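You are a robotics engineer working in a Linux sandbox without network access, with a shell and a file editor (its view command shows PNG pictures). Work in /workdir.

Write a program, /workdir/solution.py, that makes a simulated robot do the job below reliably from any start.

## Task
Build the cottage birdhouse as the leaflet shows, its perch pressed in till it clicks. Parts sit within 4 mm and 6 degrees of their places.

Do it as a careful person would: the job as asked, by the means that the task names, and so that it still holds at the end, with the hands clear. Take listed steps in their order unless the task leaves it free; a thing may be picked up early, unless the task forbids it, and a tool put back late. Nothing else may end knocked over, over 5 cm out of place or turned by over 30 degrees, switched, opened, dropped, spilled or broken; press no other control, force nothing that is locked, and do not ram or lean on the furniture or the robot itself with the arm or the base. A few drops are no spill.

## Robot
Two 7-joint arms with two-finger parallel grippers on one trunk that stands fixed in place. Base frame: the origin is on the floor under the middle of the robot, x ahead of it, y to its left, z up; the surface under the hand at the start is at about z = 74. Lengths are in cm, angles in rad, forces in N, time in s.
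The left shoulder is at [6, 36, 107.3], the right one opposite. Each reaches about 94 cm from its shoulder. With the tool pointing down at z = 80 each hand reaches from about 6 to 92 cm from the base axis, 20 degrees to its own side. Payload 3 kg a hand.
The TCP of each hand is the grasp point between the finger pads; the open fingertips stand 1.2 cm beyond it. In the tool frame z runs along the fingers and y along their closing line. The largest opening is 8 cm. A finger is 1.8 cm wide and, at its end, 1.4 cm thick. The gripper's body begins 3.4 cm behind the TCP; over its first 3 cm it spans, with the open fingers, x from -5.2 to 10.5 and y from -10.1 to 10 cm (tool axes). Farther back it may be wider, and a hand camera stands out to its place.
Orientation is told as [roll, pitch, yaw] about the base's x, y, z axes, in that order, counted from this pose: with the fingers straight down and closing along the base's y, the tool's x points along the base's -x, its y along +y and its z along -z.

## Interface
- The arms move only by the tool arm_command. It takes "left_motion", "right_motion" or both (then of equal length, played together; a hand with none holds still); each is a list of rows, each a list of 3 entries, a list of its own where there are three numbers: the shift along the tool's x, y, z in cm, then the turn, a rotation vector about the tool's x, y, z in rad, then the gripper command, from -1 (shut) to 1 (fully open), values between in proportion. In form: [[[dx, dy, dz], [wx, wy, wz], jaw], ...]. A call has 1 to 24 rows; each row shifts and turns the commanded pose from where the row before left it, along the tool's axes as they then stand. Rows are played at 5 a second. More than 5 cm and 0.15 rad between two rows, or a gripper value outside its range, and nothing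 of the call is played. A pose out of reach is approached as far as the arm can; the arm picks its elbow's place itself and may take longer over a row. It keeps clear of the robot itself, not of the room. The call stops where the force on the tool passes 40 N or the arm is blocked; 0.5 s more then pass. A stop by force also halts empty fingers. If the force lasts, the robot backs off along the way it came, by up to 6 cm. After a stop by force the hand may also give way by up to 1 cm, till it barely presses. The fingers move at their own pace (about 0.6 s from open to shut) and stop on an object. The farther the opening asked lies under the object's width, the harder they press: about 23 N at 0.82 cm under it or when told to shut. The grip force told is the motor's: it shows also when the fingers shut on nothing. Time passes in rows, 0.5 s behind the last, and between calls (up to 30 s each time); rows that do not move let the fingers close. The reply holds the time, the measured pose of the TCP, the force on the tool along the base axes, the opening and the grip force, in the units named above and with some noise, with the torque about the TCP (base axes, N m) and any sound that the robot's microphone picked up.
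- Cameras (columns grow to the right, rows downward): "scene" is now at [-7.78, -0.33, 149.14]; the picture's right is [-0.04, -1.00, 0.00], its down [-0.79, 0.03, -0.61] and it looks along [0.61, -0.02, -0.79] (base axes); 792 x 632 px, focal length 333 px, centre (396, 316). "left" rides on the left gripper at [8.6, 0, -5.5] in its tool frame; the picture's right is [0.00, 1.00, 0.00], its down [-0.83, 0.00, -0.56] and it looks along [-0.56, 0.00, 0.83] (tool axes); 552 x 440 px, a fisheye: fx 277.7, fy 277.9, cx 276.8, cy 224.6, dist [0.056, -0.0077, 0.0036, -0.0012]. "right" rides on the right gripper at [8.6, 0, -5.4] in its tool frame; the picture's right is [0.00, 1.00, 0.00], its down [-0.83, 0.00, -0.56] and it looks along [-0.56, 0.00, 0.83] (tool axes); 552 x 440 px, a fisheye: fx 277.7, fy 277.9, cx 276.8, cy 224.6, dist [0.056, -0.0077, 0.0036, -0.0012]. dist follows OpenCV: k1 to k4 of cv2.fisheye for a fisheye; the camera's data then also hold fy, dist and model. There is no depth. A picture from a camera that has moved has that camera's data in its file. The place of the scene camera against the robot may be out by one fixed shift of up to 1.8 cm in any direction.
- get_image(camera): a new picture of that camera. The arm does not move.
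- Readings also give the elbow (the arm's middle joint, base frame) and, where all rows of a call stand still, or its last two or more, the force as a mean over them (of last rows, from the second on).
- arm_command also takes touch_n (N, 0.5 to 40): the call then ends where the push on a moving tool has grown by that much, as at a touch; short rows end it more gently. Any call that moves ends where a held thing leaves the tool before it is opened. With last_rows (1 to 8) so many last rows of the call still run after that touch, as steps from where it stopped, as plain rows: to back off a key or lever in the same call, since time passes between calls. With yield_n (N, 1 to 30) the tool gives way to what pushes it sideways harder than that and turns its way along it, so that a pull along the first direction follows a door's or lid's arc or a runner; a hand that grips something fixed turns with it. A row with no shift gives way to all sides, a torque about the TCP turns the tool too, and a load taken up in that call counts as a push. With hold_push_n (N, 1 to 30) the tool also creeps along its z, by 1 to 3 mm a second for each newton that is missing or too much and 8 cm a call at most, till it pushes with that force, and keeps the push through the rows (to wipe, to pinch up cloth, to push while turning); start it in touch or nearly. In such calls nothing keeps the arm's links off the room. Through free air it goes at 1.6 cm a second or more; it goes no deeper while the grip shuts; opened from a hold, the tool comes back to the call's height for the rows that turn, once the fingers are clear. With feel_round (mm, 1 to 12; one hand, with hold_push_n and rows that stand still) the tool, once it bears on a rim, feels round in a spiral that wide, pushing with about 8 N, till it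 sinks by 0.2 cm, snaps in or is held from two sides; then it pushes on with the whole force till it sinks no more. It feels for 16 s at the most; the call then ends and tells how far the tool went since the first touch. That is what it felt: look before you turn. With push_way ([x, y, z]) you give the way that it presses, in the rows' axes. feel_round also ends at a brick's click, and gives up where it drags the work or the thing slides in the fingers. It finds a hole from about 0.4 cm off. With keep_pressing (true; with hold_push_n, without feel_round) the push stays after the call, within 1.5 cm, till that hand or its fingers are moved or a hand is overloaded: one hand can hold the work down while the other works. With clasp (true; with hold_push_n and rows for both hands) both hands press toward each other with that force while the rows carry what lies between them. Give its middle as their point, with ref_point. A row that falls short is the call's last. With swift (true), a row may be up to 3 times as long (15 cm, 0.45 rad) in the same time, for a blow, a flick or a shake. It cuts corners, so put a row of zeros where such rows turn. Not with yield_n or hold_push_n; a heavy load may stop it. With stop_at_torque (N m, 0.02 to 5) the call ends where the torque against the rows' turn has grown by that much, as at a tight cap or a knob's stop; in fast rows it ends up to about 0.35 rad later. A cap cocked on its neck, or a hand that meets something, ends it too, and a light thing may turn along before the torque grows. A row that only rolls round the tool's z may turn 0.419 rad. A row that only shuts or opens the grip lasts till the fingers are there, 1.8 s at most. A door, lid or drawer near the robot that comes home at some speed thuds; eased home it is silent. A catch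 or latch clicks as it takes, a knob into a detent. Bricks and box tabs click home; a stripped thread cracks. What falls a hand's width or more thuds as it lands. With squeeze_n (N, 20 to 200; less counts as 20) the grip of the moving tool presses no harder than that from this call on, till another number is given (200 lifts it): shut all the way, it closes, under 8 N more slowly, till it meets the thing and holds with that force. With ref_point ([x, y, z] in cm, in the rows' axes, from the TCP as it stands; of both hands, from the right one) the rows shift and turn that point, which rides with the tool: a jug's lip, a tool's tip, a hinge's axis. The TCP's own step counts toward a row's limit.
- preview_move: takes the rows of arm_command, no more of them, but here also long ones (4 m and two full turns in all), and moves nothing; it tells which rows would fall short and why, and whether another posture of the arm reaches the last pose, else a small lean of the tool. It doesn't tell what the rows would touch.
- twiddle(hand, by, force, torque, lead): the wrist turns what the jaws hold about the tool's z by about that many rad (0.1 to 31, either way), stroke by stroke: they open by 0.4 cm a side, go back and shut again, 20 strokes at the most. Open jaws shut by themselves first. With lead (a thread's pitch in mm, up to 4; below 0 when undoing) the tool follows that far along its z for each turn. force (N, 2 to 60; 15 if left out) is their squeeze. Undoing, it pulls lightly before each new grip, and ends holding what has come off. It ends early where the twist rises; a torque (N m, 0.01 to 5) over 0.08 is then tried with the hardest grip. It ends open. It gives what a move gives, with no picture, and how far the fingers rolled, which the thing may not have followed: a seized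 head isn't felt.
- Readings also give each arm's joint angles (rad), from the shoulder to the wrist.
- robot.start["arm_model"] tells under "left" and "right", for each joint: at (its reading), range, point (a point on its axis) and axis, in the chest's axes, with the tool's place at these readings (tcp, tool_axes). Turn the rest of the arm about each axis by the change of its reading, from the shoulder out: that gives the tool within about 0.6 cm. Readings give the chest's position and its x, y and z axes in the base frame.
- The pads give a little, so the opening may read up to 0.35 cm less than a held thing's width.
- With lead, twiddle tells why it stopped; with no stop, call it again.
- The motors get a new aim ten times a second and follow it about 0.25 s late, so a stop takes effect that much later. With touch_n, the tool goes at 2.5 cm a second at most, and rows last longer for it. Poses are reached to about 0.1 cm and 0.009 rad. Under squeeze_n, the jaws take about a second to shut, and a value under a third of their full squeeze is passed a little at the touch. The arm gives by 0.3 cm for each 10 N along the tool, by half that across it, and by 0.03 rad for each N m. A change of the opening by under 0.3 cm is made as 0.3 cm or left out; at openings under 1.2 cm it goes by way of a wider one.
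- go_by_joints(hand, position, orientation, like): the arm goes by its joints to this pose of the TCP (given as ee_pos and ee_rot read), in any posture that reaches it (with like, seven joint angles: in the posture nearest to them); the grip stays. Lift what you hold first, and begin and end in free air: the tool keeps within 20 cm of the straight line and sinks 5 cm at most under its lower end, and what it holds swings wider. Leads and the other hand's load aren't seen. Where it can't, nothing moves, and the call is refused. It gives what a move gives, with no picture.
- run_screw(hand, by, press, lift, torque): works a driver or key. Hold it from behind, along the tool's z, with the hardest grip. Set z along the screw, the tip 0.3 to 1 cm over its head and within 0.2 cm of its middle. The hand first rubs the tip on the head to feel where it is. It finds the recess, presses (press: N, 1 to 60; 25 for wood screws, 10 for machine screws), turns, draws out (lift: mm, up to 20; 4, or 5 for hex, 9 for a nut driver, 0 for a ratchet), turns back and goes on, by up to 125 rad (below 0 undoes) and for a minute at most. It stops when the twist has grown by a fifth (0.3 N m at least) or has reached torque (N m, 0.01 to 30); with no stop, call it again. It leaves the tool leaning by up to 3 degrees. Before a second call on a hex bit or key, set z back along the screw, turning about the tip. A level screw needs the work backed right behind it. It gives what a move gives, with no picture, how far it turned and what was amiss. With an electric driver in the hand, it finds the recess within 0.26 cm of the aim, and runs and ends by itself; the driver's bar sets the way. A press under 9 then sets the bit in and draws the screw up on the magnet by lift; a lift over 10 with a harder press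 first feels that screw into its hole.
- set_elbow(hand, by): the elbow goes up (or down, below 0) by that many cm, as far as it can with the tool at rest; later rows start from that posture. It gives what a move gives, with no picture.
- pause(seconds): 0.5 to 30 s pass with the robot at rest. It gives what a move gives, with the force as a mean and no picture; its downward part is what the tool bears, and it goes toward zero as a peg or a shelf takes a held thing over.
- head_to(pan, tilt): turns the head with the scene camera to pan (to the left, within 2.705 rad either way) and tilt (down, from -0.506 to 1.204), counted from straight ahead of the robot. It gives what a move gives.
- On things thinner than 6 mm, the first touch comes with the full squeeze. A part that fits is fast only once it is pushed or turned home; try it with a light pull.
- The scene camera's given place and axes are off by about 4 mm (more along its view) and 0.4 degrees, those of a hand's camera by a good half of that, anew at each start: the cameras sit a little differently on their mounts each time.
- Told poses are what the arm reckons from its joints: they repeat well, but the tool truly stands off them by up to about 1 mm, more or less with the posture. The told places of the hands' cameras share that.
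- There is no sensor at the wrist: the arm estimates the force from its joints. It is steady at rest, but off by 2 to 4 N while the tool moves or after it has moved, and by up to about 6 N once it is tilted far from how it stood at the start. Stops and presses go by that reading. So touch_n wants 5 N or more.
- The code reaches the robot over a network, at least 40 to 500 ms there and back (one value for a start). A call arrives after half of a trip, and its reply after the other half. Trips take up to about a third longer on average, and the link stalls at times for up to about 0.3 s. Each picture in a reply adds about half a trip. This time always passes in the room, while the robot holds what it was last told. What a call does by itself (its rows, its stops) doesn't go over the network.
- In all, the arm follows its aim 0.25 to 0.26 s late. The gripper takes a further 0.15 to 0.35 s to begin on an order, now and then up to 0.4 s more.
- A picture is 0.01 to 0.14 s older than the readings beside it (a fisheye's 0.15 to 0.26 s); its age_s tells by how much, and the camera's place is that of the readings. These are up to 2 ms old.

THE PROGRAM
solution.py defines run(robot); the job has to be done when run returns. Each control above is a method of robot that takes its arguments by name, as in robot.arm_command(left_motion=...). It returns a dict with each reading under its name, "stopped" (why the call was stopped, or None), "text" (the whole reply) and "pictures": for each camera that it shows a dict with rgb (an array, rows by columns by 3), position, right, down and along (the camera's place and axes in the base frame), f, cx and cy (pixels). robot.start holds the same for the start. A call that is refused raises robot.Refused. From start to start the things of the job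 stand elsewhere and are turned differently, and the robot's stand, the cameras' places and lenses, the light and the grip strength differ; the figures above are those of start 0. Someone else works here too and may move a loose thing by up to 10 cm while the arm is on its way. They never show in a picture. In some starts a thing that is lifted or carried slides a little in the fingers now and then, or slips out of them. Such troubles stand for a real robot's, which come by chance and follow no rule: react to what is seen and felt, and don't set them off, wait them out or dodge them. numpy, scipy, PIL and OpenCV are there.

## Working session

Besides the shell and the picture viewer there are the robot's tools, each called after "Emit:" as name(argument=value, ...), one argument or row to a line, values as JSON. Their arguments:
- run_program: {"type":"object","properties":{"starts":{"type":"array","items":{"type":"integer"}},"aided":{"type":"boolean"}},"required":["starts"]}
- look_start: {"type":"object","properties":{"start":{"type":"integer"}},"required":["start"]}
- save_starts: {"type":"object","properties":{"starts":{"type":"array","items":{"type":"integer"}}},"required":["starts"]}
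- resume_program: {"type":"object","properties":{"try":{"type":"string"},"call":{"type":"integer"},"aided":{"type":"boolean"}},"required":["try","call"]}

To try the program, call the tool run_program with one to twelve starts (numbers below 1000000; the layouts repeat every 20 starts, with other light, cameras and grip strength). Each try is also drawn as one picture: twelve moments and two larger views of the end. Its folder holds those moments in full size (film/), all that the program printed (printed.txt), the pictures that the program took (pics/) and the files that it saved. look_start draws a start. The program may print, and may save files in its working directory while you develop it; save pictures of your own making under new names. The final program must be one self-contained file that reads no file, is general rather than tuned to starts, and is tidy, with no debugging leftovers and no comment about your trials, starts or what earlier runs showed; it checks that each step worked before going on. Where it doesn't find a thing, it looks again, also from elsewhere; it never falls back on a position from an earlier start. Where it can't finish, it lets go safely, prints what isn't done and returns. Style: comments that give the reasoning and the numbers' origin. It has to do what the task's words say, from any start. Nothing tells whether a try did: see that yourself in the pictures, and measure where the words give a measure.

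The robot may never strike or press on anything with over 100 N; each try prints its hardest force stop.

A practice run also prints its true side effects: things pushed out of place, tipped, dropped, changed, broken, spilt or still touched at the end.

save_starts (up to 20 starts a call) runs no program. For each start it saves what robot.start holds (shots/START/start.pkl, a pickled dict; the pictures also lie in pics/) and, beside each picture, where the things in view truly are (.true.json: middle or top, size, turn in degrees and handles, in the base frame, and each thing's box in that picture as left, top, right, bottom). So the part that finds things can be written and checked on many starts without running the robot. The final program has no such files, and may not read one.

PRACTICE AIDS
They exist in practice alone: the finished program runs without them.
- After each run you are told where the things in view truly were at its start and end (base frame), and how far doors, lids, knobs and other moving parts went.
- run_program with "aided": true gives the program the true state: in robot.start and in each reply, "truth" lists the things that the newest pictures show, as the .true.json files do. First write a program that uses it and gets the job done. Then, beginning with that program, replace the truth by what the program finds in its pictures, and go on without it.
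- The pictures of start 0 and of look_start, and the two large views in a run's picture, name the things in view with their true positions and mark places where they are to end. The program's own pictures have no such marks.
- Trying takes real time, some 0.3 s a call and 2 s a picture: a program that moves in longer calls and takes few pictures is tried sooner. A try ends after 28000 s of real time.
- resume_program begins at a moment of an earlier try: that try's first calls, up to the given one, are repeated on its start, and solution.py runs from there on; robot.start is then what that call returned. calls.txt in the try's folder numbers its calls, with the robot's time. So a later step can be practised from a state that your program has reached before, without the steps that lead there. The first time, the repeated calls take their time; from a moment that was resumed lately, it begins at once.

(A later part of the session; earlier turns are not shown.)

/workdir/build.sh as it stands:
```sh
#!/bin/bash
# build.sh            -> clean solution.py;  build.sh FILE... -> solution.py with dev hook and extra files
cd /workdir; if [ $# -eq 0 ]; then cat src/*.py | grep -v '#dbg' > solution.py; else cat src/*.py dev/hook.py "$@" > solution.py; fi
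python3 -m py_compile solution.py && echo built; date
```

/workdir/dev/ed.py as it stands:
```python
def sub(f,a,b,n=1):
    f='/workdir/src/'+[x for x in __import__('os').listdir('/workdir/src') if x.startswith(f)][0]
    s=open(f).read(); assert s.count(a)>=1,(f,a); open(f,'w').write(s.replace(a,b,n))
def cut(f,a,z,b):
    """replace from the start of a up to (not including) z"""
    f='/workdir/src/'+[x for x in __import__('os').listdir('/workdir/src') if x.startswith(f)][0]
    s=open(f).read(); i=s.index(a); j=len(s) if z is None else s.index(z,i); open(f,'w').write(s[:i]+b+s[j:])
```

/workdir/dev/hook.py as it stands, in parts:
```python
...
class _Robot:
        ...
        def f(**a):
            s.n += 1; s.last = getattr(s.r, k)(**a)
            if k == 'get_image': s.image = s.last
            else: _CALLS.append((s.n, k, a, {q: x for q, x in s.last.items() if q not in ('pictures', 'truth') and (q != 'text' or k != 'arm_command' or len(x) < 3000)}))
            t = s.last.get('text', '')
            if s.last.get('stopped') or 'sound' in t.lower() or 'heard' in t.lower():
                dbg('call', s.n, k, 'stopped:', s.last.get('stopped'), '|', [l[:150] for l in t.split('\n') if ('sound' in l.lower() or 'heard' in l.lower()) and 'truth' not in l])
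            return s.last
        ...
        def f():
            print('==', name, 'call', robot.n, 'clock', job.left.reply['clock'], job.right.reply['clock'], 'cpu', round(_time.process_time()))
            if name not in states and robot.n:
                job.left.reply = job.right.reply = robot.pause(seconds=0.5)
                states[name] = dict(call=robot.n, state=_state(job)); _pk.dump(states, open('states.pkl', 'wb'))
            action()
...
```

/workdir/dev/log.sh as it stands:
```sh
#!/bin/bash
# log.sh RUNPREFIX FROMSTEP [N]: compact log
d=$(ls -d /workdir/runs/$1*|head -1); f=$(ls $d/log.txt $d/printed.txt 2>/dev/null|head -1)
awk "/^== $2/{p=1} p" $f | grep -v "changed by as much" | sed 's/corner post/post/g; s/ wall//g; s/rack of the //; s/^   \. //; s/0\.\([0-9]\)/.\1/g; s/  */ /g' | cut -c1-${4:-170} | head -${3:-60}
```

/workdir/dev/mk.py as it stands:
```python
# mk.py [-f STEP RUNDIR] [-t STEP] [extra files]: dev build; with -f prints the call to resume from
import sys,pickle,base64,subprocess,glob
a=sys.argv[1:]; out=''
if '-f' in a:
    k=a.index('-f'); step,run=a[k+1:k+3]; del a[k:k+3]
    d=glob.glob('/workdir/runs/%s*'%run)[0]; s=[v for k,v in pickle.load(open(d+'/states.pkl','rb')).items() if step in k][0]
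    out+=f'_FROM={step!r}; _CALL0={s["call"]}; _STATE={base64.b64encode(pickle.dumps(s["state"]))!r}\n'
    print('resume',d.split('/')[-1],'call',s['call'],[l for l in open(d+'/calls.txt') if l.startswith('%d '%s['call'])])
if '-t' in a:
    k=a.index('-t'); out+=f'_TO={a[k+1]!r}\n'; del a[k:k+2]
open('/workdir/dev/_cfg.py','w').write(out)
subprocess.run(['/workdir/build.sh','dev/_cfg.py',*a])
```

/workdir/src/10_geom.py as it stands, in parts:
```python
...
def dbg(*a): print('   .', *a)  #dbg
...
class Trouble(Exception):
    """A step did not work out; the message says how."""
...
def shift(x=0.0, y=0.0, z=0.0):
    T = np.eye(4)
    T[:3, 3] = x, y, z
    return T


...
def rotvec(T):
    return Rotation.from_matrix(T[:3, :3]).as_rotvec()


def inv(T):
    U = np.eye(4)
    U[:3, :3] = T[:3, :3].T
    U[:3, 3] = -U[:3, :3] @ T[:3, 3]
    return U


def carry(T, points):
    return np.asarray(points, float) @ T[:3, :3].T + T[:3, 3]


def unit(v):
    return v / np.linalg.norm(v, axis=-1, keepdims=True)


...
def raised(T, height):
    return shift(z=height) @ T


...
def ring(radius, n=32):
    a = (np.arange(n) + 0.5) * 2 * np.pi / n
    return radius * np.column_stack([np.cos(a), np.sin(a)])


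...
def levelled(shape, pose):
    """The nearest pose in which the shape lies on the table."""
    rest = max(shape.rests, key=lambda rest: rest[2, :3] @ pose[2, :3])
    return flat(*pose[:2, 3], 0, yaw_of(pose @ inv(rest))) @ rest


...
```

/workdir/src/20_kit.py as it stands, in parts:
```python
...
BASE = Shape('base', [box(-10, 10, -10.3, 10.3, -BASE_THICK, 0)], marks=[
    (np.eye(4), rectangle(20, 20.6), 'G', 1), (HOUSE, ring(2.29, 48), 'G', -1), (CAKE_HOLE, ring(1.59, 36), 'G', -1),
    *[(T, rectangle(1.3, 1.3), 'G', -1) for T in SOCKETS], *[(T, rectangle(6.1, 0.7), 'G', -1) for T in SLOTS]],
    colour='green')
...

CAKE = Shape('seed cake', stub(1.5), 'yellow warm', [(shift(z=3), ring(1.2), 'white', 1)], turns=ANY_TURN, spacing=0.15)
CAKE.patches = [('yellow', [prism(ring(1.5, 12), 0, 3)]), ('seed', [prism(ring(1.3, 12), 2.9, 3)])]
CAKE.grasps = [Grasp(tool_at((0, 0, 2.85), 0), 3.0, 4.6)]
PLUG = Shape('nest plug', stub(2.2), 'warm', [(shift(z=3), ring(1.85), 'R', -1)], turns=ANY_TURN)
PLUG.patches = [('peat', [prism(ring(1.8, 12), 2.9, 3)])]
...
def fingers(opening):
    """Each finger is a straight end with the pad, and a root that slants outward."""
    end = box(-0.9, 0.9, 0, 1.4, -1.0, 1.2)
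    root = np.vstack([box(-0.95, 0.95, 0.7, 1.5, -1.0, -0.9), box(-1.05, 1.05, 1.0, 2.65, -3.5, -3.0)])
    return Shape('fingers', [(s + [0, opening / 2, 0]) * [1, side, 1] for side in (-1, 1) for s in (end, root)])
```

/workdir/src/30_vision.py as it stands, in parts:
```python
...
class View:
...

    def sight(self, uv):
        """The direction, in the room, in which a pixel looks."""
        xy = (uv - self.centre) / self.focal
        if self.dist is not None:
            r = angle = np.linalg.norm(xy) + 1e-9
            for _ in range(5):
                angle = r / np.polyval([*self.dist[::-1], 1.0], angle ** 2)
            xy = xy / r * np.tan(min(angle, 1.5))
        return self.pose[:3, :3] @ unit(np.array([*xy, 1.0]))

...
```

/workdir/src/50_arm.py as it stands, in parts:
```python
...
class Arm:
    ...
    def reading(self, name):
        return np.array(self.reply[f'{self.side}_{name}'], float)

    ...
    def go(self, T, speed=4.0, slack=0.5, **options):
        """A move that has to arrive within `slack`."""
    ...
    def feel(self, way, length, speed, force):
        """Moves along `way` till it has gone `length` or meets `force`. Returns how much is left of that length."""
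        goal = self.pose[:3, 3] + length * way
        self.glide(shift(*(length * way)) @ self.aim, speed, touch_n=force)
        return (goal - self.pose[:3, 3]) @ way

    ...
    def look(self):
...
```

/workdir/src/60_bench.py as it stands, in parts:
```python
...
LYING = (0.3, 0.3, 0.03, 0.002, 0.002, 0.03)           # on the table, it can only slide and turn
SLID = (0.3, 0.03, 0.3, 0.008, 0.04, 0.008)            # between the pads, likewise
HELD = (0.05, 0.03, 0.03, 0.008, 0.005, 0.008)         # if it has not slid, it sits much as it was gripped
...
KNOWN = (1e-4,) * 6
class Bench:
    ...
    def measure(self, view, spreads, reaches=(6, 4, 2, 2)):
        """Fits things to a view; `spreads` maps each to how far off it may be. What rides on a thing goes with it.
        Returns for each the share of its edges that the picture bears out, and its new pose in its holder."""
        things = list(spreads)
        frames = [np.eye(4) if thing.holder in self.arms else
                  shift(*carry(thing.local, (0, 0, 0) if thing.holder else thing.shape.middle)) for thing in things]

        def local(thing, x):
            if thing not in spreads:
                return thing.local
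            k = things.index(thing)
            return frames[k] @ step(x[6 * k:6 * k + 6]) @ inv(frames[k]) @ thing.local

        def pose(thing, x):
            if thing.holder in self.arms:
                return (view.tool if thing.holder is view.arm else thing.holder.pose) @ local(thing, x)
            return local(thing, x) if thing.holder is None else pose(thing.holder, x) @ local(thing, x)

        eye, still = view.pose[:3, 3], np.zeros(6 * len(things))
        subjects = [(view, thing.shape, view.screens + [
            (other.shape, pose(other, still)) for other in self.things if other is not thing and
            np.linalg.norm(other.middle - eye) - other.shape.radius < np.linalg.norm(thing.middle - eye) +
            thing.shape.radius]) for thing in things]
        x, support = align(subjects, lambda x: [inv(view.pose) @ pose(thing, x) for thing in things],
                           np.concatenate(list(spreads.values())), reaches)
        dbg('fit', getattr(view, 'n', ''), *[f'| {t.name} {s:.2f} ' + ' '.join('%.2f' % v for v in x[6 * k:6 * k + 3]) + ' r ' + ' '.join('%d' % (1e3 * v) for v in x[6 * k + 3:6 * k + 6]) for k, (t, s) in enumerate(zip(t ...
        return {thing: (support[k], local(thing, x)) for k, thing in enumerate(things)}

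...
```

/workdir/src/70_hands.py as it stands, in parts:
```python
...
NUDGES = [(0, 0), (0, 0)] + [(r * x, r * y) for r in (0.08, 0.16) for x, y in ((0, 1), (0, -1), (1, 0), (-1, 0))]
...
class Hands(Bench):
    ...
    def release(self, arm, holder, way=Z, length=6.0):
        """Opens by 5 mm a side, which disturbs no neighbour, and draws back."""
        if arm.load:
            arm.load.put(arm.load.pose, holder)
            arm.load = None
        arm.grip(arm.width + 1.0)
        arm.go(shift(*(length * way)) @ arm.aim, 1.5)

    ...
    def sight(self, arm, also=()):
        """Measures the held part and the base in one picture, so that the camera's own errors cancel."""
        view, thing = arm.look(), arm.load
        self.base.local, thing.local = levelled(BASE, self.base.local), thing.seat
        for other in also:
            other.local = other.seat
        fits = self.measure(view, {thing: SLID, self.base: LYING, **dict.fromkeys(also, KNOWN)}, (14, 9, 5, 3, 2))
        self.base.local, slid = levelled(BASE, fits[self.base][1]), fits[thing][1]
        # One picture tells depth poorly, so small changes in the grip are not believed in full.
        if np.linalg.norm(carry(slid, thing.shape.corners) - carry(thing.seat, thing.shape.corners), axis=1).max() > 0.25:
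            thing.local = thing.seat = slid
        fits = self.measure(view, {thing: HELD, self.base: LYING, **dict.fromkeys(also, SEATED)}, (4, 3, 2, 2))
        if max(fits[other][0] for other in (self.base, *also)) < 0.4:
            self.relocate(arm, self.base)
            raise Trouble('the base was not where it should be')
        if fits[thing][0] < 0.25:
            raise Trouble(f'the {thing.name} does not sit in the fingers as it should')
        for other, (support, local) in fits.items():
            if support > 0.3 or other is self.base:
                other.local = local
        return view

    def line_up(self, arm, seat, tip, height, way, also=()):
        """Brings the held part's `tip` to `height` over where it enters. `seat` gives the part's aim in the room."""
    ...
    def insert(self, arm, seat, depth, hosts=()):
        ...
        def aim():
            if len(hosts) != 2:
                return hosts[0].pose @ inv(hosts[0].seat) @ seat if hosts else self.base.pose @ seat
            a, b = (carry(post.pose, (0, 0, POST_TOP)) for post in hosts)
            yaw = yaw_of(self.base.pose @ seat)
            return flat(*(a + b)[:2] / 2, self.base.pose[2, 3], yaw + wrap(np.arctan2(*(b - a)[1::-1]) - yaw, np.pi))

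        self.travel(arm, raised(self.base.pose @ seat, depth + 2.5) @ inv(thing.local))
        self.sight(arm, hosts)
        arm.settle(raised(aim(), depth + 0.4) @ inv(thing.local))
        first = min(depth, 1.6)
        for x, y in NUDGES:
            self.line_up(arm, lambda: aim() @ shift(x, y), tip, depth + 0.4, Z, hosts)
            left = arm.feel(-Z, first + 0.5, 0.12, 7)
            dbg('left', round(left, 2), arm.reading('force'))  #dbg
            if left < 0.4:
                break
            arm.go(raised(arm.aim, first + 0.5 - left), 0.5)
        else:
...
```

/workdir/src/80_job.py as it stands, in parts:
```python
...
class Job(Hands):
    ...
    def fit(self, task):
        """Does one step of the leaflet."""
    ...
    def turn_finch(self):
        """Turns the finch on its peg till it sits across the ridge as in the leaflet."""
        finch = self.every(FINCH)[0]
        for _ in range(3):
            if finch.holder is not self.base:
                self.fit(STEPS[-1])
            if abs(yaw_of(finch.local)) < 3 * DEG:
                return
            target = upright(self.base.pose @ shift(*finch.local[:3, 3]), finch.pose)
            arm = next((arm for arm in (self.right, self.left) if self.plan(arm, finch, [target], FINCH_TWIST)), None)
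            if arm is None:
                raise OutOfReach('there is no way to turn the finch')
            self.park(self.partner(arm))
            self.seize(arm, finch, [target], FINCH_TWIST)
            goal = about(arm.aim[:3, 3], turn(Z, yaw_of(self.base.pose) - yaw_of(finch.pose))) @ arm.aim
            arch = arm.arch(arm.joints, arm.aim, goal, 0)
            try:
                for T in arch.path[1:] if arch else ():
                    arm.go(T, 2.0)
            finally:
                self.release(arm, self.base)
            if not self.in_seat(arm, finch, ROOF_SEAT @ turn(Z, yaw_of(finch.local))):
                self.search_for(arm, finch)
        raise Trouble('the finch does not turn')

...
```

```bash
cd /workdir && python3 - <<'E'
exec(open('dev/ed.py').read())
sub('20_',"ring(1.2), 'white'","ring(1.12), 'white'")
sub('20_',"ring(1.85), 'R'","ring(1.92), 'R'")
cut('70_',"    def sight(","        fits = self.measure(view, {thing: HELD",'''    def follow_slide(self, view, thing):
        """Notes if a held part has slid in the fingers. Its edges run close together, so that a fit may catch on the
        wrong ones; it is therefore also begun from other places, which have to fit clearly better."""
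        down, fits = unit(-view.tool[2, :3] * (1, 0, 1)), []
        for slide in [0 * X, 0.35 * X, -0.35 * X] + [length * down for length in (-0.3, 0.3, 0.6, 1.0, 1.5)]:
            thing.local = shift(*slide) @ thing.seat
            support, local = self.measure(view, {thing: SLID}, (6, 4, 2, 2) if slide.any() else (14, 9, 5, 3, 2))[thing]
            fits.append((support - 0.1 * (slide.any() + np.linalg.norm(slide)), local))
        slid, corners = max(fits, key=lambda fit: fit[0])[1], thing.shape.corners
        # One picture tells depth poorly, so small changes in the grip are not believed in full.
        if np.linalg.norm(carry(slid, corners) - carry(thing.seat, corners), axis=1).max() > 0.2:
            dbg('slid', (slid @ inv(thing.seat))[:3, 3].round(2), rotvec(slid @ inv(thing.seat))[1].round(2), np.round([f[0] for f in fits], 2))  #dbg
            thing.seat = slid
        thing.local = thing.seat

    def sight(self, arm, also=()):
        """Measures the held part and the base in one picture, so that the camera's own errors cancel."""
        view, thing = arm.look(), arm.load
        self.follow_slide(view, thing)
        self.base.local = levelled(BASE, self.base.local)
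        for other in also:
            other.local = other.seat
        fits = self.measure(view, {self.base: LYING, **dict.fromkeys(also, KNOWN)}, (14, 9, 5, 3, 2))
        self.base.local = levelled(BASE, fits[self.base][1])
''')
sub('60_',"        dbg('fit', getattr","        list(spreads.values())[0] is SLID or dbg('fit', getattr")
cut('70_',"        first = min(depth, 1.6)","        self.release(arm, self.base)",'''        # Each push is long enough to meet the seat's floor, even if the part is 4 mm higher than it seems.
        first = min(depth, 1.6) + 0.4
        for x, y in NUDGES:
            self.line_up(arm, lambda: aim() @ shift(x, y), tip, depth + 0.4, Z, hosts)
            left = arm.feel(-Z, first + 0.4, 0.12, 7) - 0.4
            dbg('left', round(left, 2), arm.reading('force'))  #dbg
            if left < 0.55:
                break
            arm.go(raised(arm.aim, first - left), 0.5)
        else:
            raise Trouble(f'the {thing.name} does not go in')
        if depth > first:
            left = arm.feel(-Z, depth + 0.4 - first + left - 0.7, 0.4, 8)
            left = arm.feel(-Z, 0.7 + left + 0.4, 0.12, 7) - 0.4
            dbg('left', round(left, 2), arm.reading('force'))  #dbg
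            if left > 0.7:
                raise Trouble(f'the {thing.name} sticks {left:.1f} cm above its seat')
''')
E
python3 dev/mk.py
```

```text
built
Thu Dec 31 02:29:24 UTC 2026
```

Emit:
run_program(
  starts=[109,110,112,117,122,123],
)

```text
start 109: the program ran to its end; ended at 1057 s after 554 calls; force stops 0; side effects: none; picture: runs/025_start109/film.png
truly, at the start (base frame, cm): birdhouse base middle [66.2, -7.6, 75.1], turned -83.0 degrees; nest plug middle [55.1, -48.3, 75.5], turned 112.0 degrees; seed cake middle [43.4, -46.6, 75.5], turned 138.0 degrees; corner post middle [53.8, 39.3, 80.8], turned -107.0 degrees; corner post middle [59.4, 37.7, 80.8], turned -107.0 degrees; corner post middle [64.9, 36.0, 80.8], turned -107.0 degrees; corner post middle [70.5, 34.3, 80.8], turned -107.0 degrees; window wall middle [52.8, 16.3, 80.3], turned -83.0 degrees; window wall middle [58.8, 17.0, 80.3], turned -83.0 degrees; entrance wall middle [64.3, 17.7, 82.9], turned -83.0 degrees; gable wall middle [70.4, 18.4, 82.9], turned -83.0 degrees; picket fence middle [54.4, -28.7, 77.4], turned -119.0 degrees; picket fence middle [58.9, -31.3, 77.4], turned -119.0 degrees; birdhouse roof middle [77.9, -31.8, 79.0], turned -109.0 degrees; carved finch middle [79.1, -47.7, 74.9], turned -31.0 degrees; perch middle [41.9, -9.3, 74.6], turned -111.0 degrees
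truly, at the end (base frame, cm): birdhouse base middle [53.9, -0.8, 75.1], turned -90.0 degrees; nest plug middle [56.4, -0.9, 76.3], turned 176.0 degrees; seed cake middle [46.2, -1.0, 76.3], turned -104.0 degrees; corner post middle [51.4, 4.6, 80.8], turned -180.0 degrees; corner post middle [51.4, -6.4, 80.8], turned -180.0 degrees; corner post middle [61.4, 4.7, 80.8], turned 180.0 degrees; corner post middle [61.4, -6.3, 80.8], turned -180.0 degrees; window wall middle [56.4, -6.4, 81.7], turned 180.0 degrees; window wall middle [56.3, 4.6, 81.7], turned -180.0 degrees; entrance wall middle [50.9, -0.9, 84.3], turned -90.0 degrees; gable wall middle [61.4, -0.9, 84.3], turned -90.0 degrees; picket fence middle [54.4, -28.7, 77.4], turned -119.0 degrees; picket fence middle [58.9, -31.3, 77.4], turned -119.0 degrees; birdhouse roof middle [77.9, -31.8, 79.0], turned -109.0 degrees; carved finch middle [79.1, -47.7, 74.9], turned -31.0 degrees; perch middle [50.4, -0.4, 78.5], turned 97.0 degrees
perch: the perch is not to be found
perch: there is no way to move the perch
perch: there is no way to move the perch
perch: there is no way to move the perch
perch: there is no way to move the perch
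perch: there is no way to move the perch
perch: there is no way to move the perch
Not done: perch, picket fence 1, picket fence 2, roof, finch, turn of the finch

start 110: the program ran to its end; ended at 1635 s after 863 calls; force stops 0; side effects: none; picture: runs/025_start110/film.png
truly, at the start (base frame, cm): birdhouse base middle [66.0, -1.8, 75.1], turned -103.0 degrees; nest plug middle [60.8, -52.3, 75.5], turned 88.0 degrees; seed cake middle [43.2, -47.4, 75.5], turned -7.0 degrees; corner post middle [39.2, 33.1, 80.8], turned -72.0 degrees; corner post middle [44.7, 34.8, 80.8], turned -72.0 degrees; corner post middle [50.3, 36.6, 80.8], turned -72.0 degrees; corner post middle [55.8, 38.3, 80.8], turned -72.0 degrees; window wall middle [44.1, 20.1, 80.3], turned -88.0 degrees; window wall middle [50.1, 20.4, 80.3], turned -88.0 degrees; entrance wall middle [55.7, 20.6, 82.9], turned -88.0 degrees; gable wall middle [61.8, 20.9, 82.9], turned -88.0 degrees; picket fence middle [40.2, -31.1, 77.4], turned -88.0 degrees; picket fence middle [45.4, -30.9, 77.4], turned -88.0 degrees; birdhouse roof middle [62.7, -29.1, 79.0], turned 117.0 degrees; carved finch middle [46.1, -43.9, 75.8], turned -77.0 degrees; perch middle [40.0, -16.7, 74.6], turned -84.0 degrees
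truly, at the end (base frame, cm): birdhouse base middle [55.3, -1.0, 75.1], turned -90.0 degrees; nest plug middle [57.7, -1.0, 76.3], turned 158.0 degrees; seed cake middle [47.5, -1.0, 76.3], turned 176.0 degrees; corner post middle [52.7, 4.5, 80.8], turned -89.0 degrees; corner post middle [52.8, -6.5, 80.8], turned 179.0 degrees; corner post middle [62.8, 4.6, 80.8], turned 178.0 degrees; corner post middle [62.8, -6.5, 80.8], turned -179.0 degrees; window wall middle [57.7, -6.5, 81.7], turned 180.0 degrees; window wall middle [57.7, 4.6, 81.7], turned -180.0 degrees; entrance wall middle [52.3, -1.0, 84.3], turned -90.0 degrees; gable wall middle [62.8, -0.9, 84.3], turned -90.0 degrees; picket fence middle [47.0, -7.1, 77.6], turned 90.0 degrees; picket fence middle [47.0, 5.0, 77.6], turned -90.0 degrees; birdhouse roof middle [57.8, -0.9, 90.0], turned 90.0 degrees; carved finch middle [39.0, -63.0, 75.8], turned -180.0 degrees; perch middle [50.0, -1.0, 82.2], turned -90.0 degrees
finch: there is no way to take the finch
finch: there is no way to take the finch
finch: there is no way to take the finch
finch: there is no way to take the finch
finch: there is no way to take the finch
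finch: there is no way to take the finch
finch: there is no way to take the finch
Not done: finch, turn of the finch

start 112: the program ran to its end; ended at 869 s after 382 calls; force stops 0; side effects: bh back is still touched; picture: runs/025_start112/film.png
truly, at the start (base frame, cm): birdhouse base middle [58.9, 6.2, 75.1], turned 107.0 degrees; nest plug middle [64.3, -36.6, 75.5], turned 147.0 degrees; seed cake middle [40.3, -36.7, 75.5], turned 92.0 degrees; corner post middle [49.4, 48.0, 80.8], turned -101.0 degrees; corner post middle [55.1, 46.9, 80.8], turned -101.0 degrees; corner post middle [60.8, 45.8, 80.8], turned -101.0 degrees; corner post middle [66.5, 44.8, 80.8], turned -101.0 degrees; window wall middle [49.4, 29.3, 80.3], turned -83.0 degrees; window wall middle [55.4, 30.0, 80.3], turned -83.0 degrees; entrance wall middle [60.9, 30.6, 82.9], turned -83.0 degrees; gable wall middle [67.0, 31.3, 82.9], turned -83.0 degrees; picket fence middle [49.5, -28.0, 77.4], turned -78.0 degrees; picket fence middle [54.6, -26.9, 77.4], turned -78.0 degrees; birdhouse roof middle [80.4, -22.2, 79.0], turned -158.0 degrees; carved finch middle [56.3, -12.3, 74.9], turned -118.0 degrees; perch middle [47.5, -12.4, 74.6], turned -101.0 degrees
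truly, at the end (base frame, cm): birdhouse base middle [53.1, -1.0, 75.1], turned -90.0 degrees; nest plug middle [55.5, -1.0, 76.3], turned -165.0 degrees; seed cake middle [45.3, -1.0, 76.3], turned 178.0 degrees; corner post middle [50.6, 4.5, 80.8], turned -180.0 degrees; corner post middle [50.5, -6.4, 80.8], turned -180.0 degrees; corner post middle [60.6, 4.5, 80.8], turned 180.0 degrees; corner post middle [60.5, -6.5, 80.8], turned -90.0 degrees; window wall middle [49.2, 29.4, 80.3], turned -84.0 degrees; window wall middle [55.1, 30.0, 80.3], turned -84.0 degrees; entrance wall middle [60.3, 30.6, 82.9], turned -84.0 degrees; gable wall middle [60.6, 1.8, 98.6], turned -90.0 degrees; picket fence middle [49.5, -28.0, 77.4], turned -78.0 degrees; picket fence middle [54.6, -26.9, 77.4], turned -78.0 degrees; birdhouse roof middle [80.4, -22.2, 79.0], turned -158.0 degrees; carved finch middle [60.0, -50.9, 74.9], turned 91.0 degrees; perch middle [45.3, -51.2, 74.6], turned -135.0 degrees
gable wall: the gable wall sticks 9.1 cm above its seat
gable wall: the gable wall sticks 9.1 cm above its seat
gable wall: the gable wall sticks 9.1 cm above its seat
gable wall: the left hand fell 0.6 cm and 0.00 rad short: None
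gable wall: the gable wall does not sit in the fingers as it should
gable wall: there is no clear way for the left hand
gable wall: there is no clear way for the left hand
left hand: there is no clear way for the left hand
left hand: there is no clear way for the left hand
left hand: there is no clear way for the left hand
Not done: gable wall, window wall 1, window wall 2, entrance wall, perch, picket fence 1, picket fence 2, roof

start 117: the program ran to its end; ended at 1243 s after 668 calls; force stops 0; side effects: bh fence on the floor; picture: runs/025_start117/film.png
truly, at the start (base frame, cm): birdhouse base middle [64.2, -24.2, 75.1], turned 173.0 degrees; nest plug middle [56.3, -65.5, 75.5], turned -49.0 degrees; seed cake middle [36.4, -53.1, 75.5], turned -92.0 degrees; corner post middle [47.2, 25.4, 80.8], turned -100.0 degrees; corner post middle [52.9, 24.4, 80.8], turned -100.0 degrees; corner post middle [58.6, 23.4, 80.8], turned -100.0 degrees; corner post middle [64.4, 22.4, 80.8], turned -100.0 degrees; window wall middle [40.7, 4.4, 80.3], turned -78.0 degrees; window wall middle [46.5, 5.7, 80.3], turned -78.0 degrees; entrance wall middle [52.0, 6.8, 82.9], turned -78.0 degrees; gable wall middle [58.0, 8.1, 82.9], turned -78.0 degrees; picket fence middle [41.3, -38.7, 77.4], turned -89.0 degrees; picket fence middle [46.5, -38.5, 77.4], turned -89.0 degrees; birdhouse roof middle [68.1, -49.4, 79.0], turned 57.0 degrees; carved finch middle [34.2, -33.2, 74.9], turned 75.0 degrees; perch middle [47.9, -22.2, 74.6], turned -74.0 degrees
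truly, at the end (base frame, cm): birdhouse base middle [53.3, -13.0, 75.1], turned -90.0 degrees; nest plug middle [55.8, -13.0, 76.3], turned 41.0 degrees; seed cake middle [45.7, -13.0, 76.3], turned -122.0 degrees; corner post middle [50.9, -7.4, 80.8], turned -177.0 degrees; corner post middle [50.8, -18.4, 80.8], turned 180.0 degrees; corner post middle [60.9, -7.5, 80.8], turned 179.0 degrees; corner post middle [60.9, -18.5, 80.8], turned 180.0 degrees; window wall middle [55.9, -18.5, 81.7], turned 179.0 degrees; window wall middle [55.9, -7.4, 81.7], turned 180.0 degrees; entrance wall middle [50.4, -12.9, 84.3], turned -90.0 degrees; gable wall middle [60.9, -12.9, 84.3], turned -90.0 degrees; picket fence middle [45.0, -19.0, 77.6], turned -90.0 degrees; picket fence middle [12.3, -73.6, 0.3], turned -2.0 degrees; birdhouse roof middle [55.9, -12.9, 90.0], turned 90.0 degrees; carved finch middle [55.8, -12.6, 96.4], turned -90.0 degrees; perch middle [48.2, -12.9, 82.2], turned -90.0 degrees
the picket fence has slipped out of the fingers
picket fence 1: the picket fence was not in its place
the picket fence has slipped out of the fingers
The birdhouse is built.

start 122: the program ran to its end; ended at 753 s after 373 calls; force stops 0; side effects: none; picture: runs/025_start122/film.png
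truly, at the start (base frame, cm): birdhouse base middle [51.2, -5.5, 75.1], turned 86.0 degrees; nest plug middle [44.4, -58.4, 75.5], turned -88.0 degrees; seed cake middle [51.8, -24.3, 75.5], turned 169.0 degrees; corner post middle [47.0, 32.8, 80.8], turned -69.0 degrees; corner post middle [52.4, 34.9, 80.8], turned -69.0 degrees; corner post middle [57.8, 36.9, 80.8], turned -69.0 degrees; corner post middle [63.2, 39.0, 80.8], turned -69.0 degrees; window wall middle [27.2, 18.2, 80.3], turned -98.0 degrees; window wall middle [33.1, 17.3, 80.3], turned -98.0 degrees; entrance wall middle [38.6, 16.5, 82.9], turned -98.0 degrees; gable wall middle [44.7, 15.6, 82.9], turned -98.0 degrees; picket fence middle [30.0, -36.6, 77.4], turned -55.0 degrees; picket fence middle [34.3, -33.6, 77.4], turned -55.0 degrees; birdhouse roof middle [59.3, -37.7, 79.0], turned -171.0 degrees; carved finch middle [36.6, -52.6, 74.9], turned 40.0 degrees; perch middle [28.7, -9.5, 74.6], turned -71.0 degrees
truly, at the end (base frame, cm): birdhouse base middle [53.0, -3.0, 75.1], turned -90.0 degrees; nest plug middle [55.5, -3.0, 76.3], turned -44.0 degrees; seed cake middle [45.3, -3.1, 76.3], turned 146.0 degrees; corner post middle [47.0, 32.8, 80.8], turned -69.0 degrees; corner post middle [52.4, 34.9, 80.8], turned -69.0 degrees; corner post middle [57.8, 36.9, 80.8], turned -69.0 degrees; corner post middle [67.9, 27.3, 75.1], turned 80.0 degrees; window wall middle [27.2, 18.2, 80.3], turned -98.0 degrees; window wall middle [33.1, 17.3, 80.3], turned -98.0 degrees; entrance wall middle [38.6, 16.5, 82.9], turned -98.0 degrees; gable wall middle [44.7, 15.6, 82.9], turned -98.0 degrees; picket fence middle [30.0, -36.6, 77.4], turned -55.0 degrees; picket fence middle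 [34.3, -33.6, 77.4], turned -55.0 degrees; birdhouse roof middle [59.3, -37.7, 79.0], turned -171.0 degrees; carved finch middle [36.6, -52.6, 74.9], turned 40.0 degrees; perch middle [28.7, -9.5, 74.6], turned -71.0 degrees
the corner post has slipped out of the fingers
corner post 1: the corner post was not in its place
corner post 1: the corner post does not stay put
corner post 1: the corner post does not stay put
corner post 1: the corner post does not stay put
corner post 1: the corner post does not stay put
corner post 1: the corner post does not stay put
corner post 1: the corner post does not stay put
Not done: corner post 1, corner post 2, corner post 3, corner post 4, gable wall, window wall 1, window wall 2

start 123: the program ran to its end; ended at 1339 s after 726 calls; force stops 0; side effects: none; picture: runs/025_start123/film.png
truly, at the start (base frame, cm): birdhouse base middle [61.3, -14.0, 75.1], turned 91.0 degrees; nest plug middle [52.1, -34.3, 75.5], turned -153.0 degrees; seed cake middle [54.2, -54.2, 75.5], turned 38.0 degrees; corner post middle [46.3, 34.1, 80.8], turned -107.0 degrees; corner post middle [51.9, 32.4, 80.8], turned -107.0 degrees; corner post middle [57.4, 30.7, 80.8], turned -107.0 degrees; corner post middle [63.0, 29.0, 80.8], turned -107.0 degrees; window wall middle [46.9, 15.5, 80.3], turned -104.0 degrees; window wall middle [52.8, 14.0, 80.3], turned -104.0 degrees; entrance wall middle [58.1, 12.7, 82.9], turned -104.0 degrees; gable wall middle [64.1, 11.2, 82.9], turned -104.0 degrees; picket fence middle [38.0, -33.7, 77.4], turned -89.0 degrees; picket fence middle [43.2, -33.7, 77.4], turned -89.0 degrees; birdhouse roof middle [69.2, -41.6, 79.0], turned -162.0 degrees; carved finch middle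 [43.9, -3.1, 74.9], turned -100.0 degrees; perch middle [39.7, -13.0, 74.6], turned -79.0 degrees
truly, at the end (base frame, cm): birdhouse base middle [53.4, -6.9, 75.1], turned -90.0 degrees; seed cake middle [45.7, -7.0, 76.3], turned 94.0 degrees; corner post middle [50.9, -1.4, 80.8], turned -180.0 degrees; corner post middle [50.9, -12.4, 80.8], turned 180.0 degrees; corner post middle [60.9, -12.4, 80.8], turned -179.0 degrees; window wall middle [55.9, -12.4, 81.7], turned 180.0 degrees; entrance wall middle [50.4, -6.9, 84.3], turned -90.0 degrees; picket fence middle [45.1, -13.0, 77.6], turned 90.0 degrees; picket fence middle [45.1, -1.0, 77.6], turned 90.0 degrees; birdhouse roof middle [56.0, -7.0, 90.0], turned -90.0 degrees; carved finch middle [56.0, -6.6, 96.4], turned -89.0 degrees; perch middle [48.1, -6.9, 82.2], turned -90.0 degrees; trim rack middle [40.6, -37.0, 75.0], turned -90.0 degrees; post rack middle [54.7, 31.5, 75.1], turned -107.0 degrees
picket fence 1: the picket fence has slipped out of the fingers
The birdhouse is built.
```

```bash
cd /workdir; bash dev/log.sh 025_start109 perch 22 150; echo; bash dev/log.sh 025_start112 gable 24 150; echo; bash dev/log.sh 025_start117 "picket fence 1" 34 150 | grep -v "^fit"; echo;  bash dev/log.sh 025_start123 "picket fence 1" 16 150| grep -v "^fit"; grep -c slid runs/025*/log.txt; grep "joints\|detour" runs/025*/log.txt | cut -c10-140 | head
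```

```text
== perch call 458 clock 867.2 795.2 cpu 36
plan perch right 9.2 2 [ 41.939 -59.968 75.609] -180 -180
fit 70 | perch .78 .15 .02 -.00 r 0 0 2
fit 70 | perch .55 .10 .02 .00 r 0 0 2
width perch 1.14 [ 1.1 2.5 -.6] 41.9
slid [ .38 -0. -.2 ] .0 [.6 .46 .23 .49 .43 .24 .21 .14]
fit 71 | base .98 .01 -.12 .02 r 3 1 1
fit 71 | perch .58 .01 -.00 -.00 r 0 0 0 | base 1.00 -.00 .03 .01 r 0 0 0 | entrance .84 .04 .02 .01 r 0 1 13
fit 72 | base 1.00 .02 -.02 -.01 r 3 1 -1
fit 72 | perch .31 -.00 -.00 -.00 r 0 0 0 | base 1.00 -.01 .03 -.01 r 0 0 1 | entrance .94 .05 .02 -.00 r -2 0 3
line_up [ .1 .043 -.036] [-0. .002 -.011]
fit 73 | base .98 .01 .01 .00 r 0 0 0
perch [ .006 .316 -.019] [-1.3 2.5 -2. ]
press [47.22 -1.1 82.8 ] [-4.7 2.1 -1.9] [1.5, .7, -.6] 1.1
press [47.25 -1.09 82.81] [-7.3 1.7 -1.4] [2.8, .7, -.7] 1.1
press [47.34 -1.04 82.8 ] [-9.9 1.4 -1.2] [4.4, .8, -1.0] 1.1
press [47.39 -1.04 82.81] [-12.2 .7 -.7] [5.6, .9, -1.0] 1.1
press [47.55 -.99 82.78] [-15. .8 .2] [7.5, .7, -1.0] 1.1
press [47.64 -.99 82.76] [-16.3 1.3 -.3] [9.2, .8, -.9] 1.1
press [47.76 -.97 82.78] [-16.9 .5 -.3] [1.7, 1.0, -.5] 1.1
press [47.88 -.95 82.76] [-19. -.3 -.1] [13.0, 1.0, -.5] 1.1
press [47.98 -.9 82.74] [-21. -1.3 .1] [14.5, 1.0, -.9] 1.1

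== gable call 314 clock 721.7 665.1 cpu 49
plan gable left 1.6 0 [67.312 31.86 88.9 ] -83 -90
fit 47 | rack of thes .46 -.02 -.37 -.02 r 0 0 -17
fit 47 | rack of thes .93 .04 -.11 -.02 r 0 0 2 | window .87 -.07 -.01 -.00 r 6 0 -1 | gable .31 -.00 -.01 -.00 r 12 0 3
plan gable left 2.8 0 [67.114 28.801 88.1 ] -82 -90
fit 48 | gable .60 .01 .07 -.00 r 0 0 -52
width gable .59 [1.1 1.8 2. ] 37.8
slid [ .11 -.01 .46] -.05 [.46 .41 .16 .19 .37 .4 .15 .03]
fit 49 | base .99 .02 .05 -.00 r 0 1 -1
fit 49 | gable .41 -.00 -.01 -.00 r 1 0 -1 | base .99 -.01 -.00 -.01 r 0 0 0 | post .00 .00 .00 .00 r 0 0 0 | post .77 -.02 .03 -.00 r -1 0 0
fit 50 | base .98 -.00 .02 -.01 r 0 2 0
fit 50 | gable .42 .00 -.01 .00 r 0 0 0 | base .98 -.01 -.00 -.01 r 0 0 0 | post .00 .00 .00 .00 r 0 0 0 | post .88 -.01 .03 -.00 r -1 0 -6
line_up [ .053 -.04 .032] [-.002 .002 .003]
left .15 [ 1.9 .5 -1.2]
left 9.12 [ 1.1 .1 -.2]
gable: the gable sticks 9.1 cm above its seat
== gable call 346 clock 796.6 724.5 cpu 50
fit 51 | base .98 -.00 -.03 -.01 r 0 1 0
fit 51 | gable .34 -.00 -.01 -.00 r 0 0 0 | base .98 -.01 -.00 -.01 r 0 0 0 | post .00 .00 .00 .00 r 0 0 0 | post .75 -.02 .03 -.00 r -1 0 -4
fit 52 | base .99 .01 .02 -.00 r 0 2 0
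fit 52 | gable .36 -.00 -.01 -.00 r 0 0 0 | base .99 -.01 -.00 -.00 r 0 1 0 | post .00 .00 .00 .00 r 0 0 0 | post .82 -.01 .03 -.00 r -1 0 -1
line_up [.094 .105 .034] [ .006 -.007 .002]
left .19 [ 3.3 -.4 -.9]
left 9.12 [ 1.2 1. -2.1]

== picket fence 1 call 491 clock 886.4 887.5 cpu 44
plan picket fence right 9.0 2 [ 41.521 -38.882 79.6 ] -179 0
width picket fence 5.95 [-1.2 .9 .7] 31.1
call 508 arm_command stopped: stopped in row 16 (right hand): the held thing left the tool; the commanded pose is now the measured one | []
the picket fence has slipped out of the fingers
picket fence 1: the picket fence was not in its place
== picket fence 1 call 517 clock 889.8 944.2 cpu 47
plan picket fence right 9.3 3 [ 43.586 -28.913 78.992] -88 0
width picket fence 5.95 [-.8 .6 -.2] 31.1
line_up [-.012 .032 -.005] [-.004 -.001 .005]
left .06 [ .3 -.3 1.2]
rel [.044 .048 .065]
== picket fence 2 call 546 clock 889.8 999.9 cpu 50
plan picket fence right 9.5 2 [ 46.493 -38.487 79.506] -178 0
width picket fence 5.95 [.8 .2 1. ] 31.1
call 565 arm_command stopped: stopped in row 10 (right hand): the held thing left the tool; the commanded pose is now the measured one | ['heard: thud

== picket fence 1 call 513 clock 944.0 945.1 cpu 41
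plan picket fence right 8.7 2 [ 38.2 -33.771 79.6 ] -180 1
width picket fence 5.96 [-.3 .9 2.4] 32.2
call 529 arm_command stopped: stopped in row 8 (right hand): the held thing left the tool; the commanded pose is now the measured one | []
picket fence 1: the picket fence has slipped out of the fingers
== picket fence 1 call 533 clock 947.4 988.3 cpu 42
plan picket fence right 8.7 2 [ 38.111 -33.661 79.476] -179 1
runs/025_start109/log.txt:12
runs/025_start110/log.txt:6
runs/025_start112/log.txt:5
runs/025_start117/log.txt:5
runs/025_start122/log.txt:0
runs/025_start123/log.txt:8
start112/log.txt:   . joints [-0.84  0.82  1.09 -0.03 -0.53  0.15  0.54] 0
```

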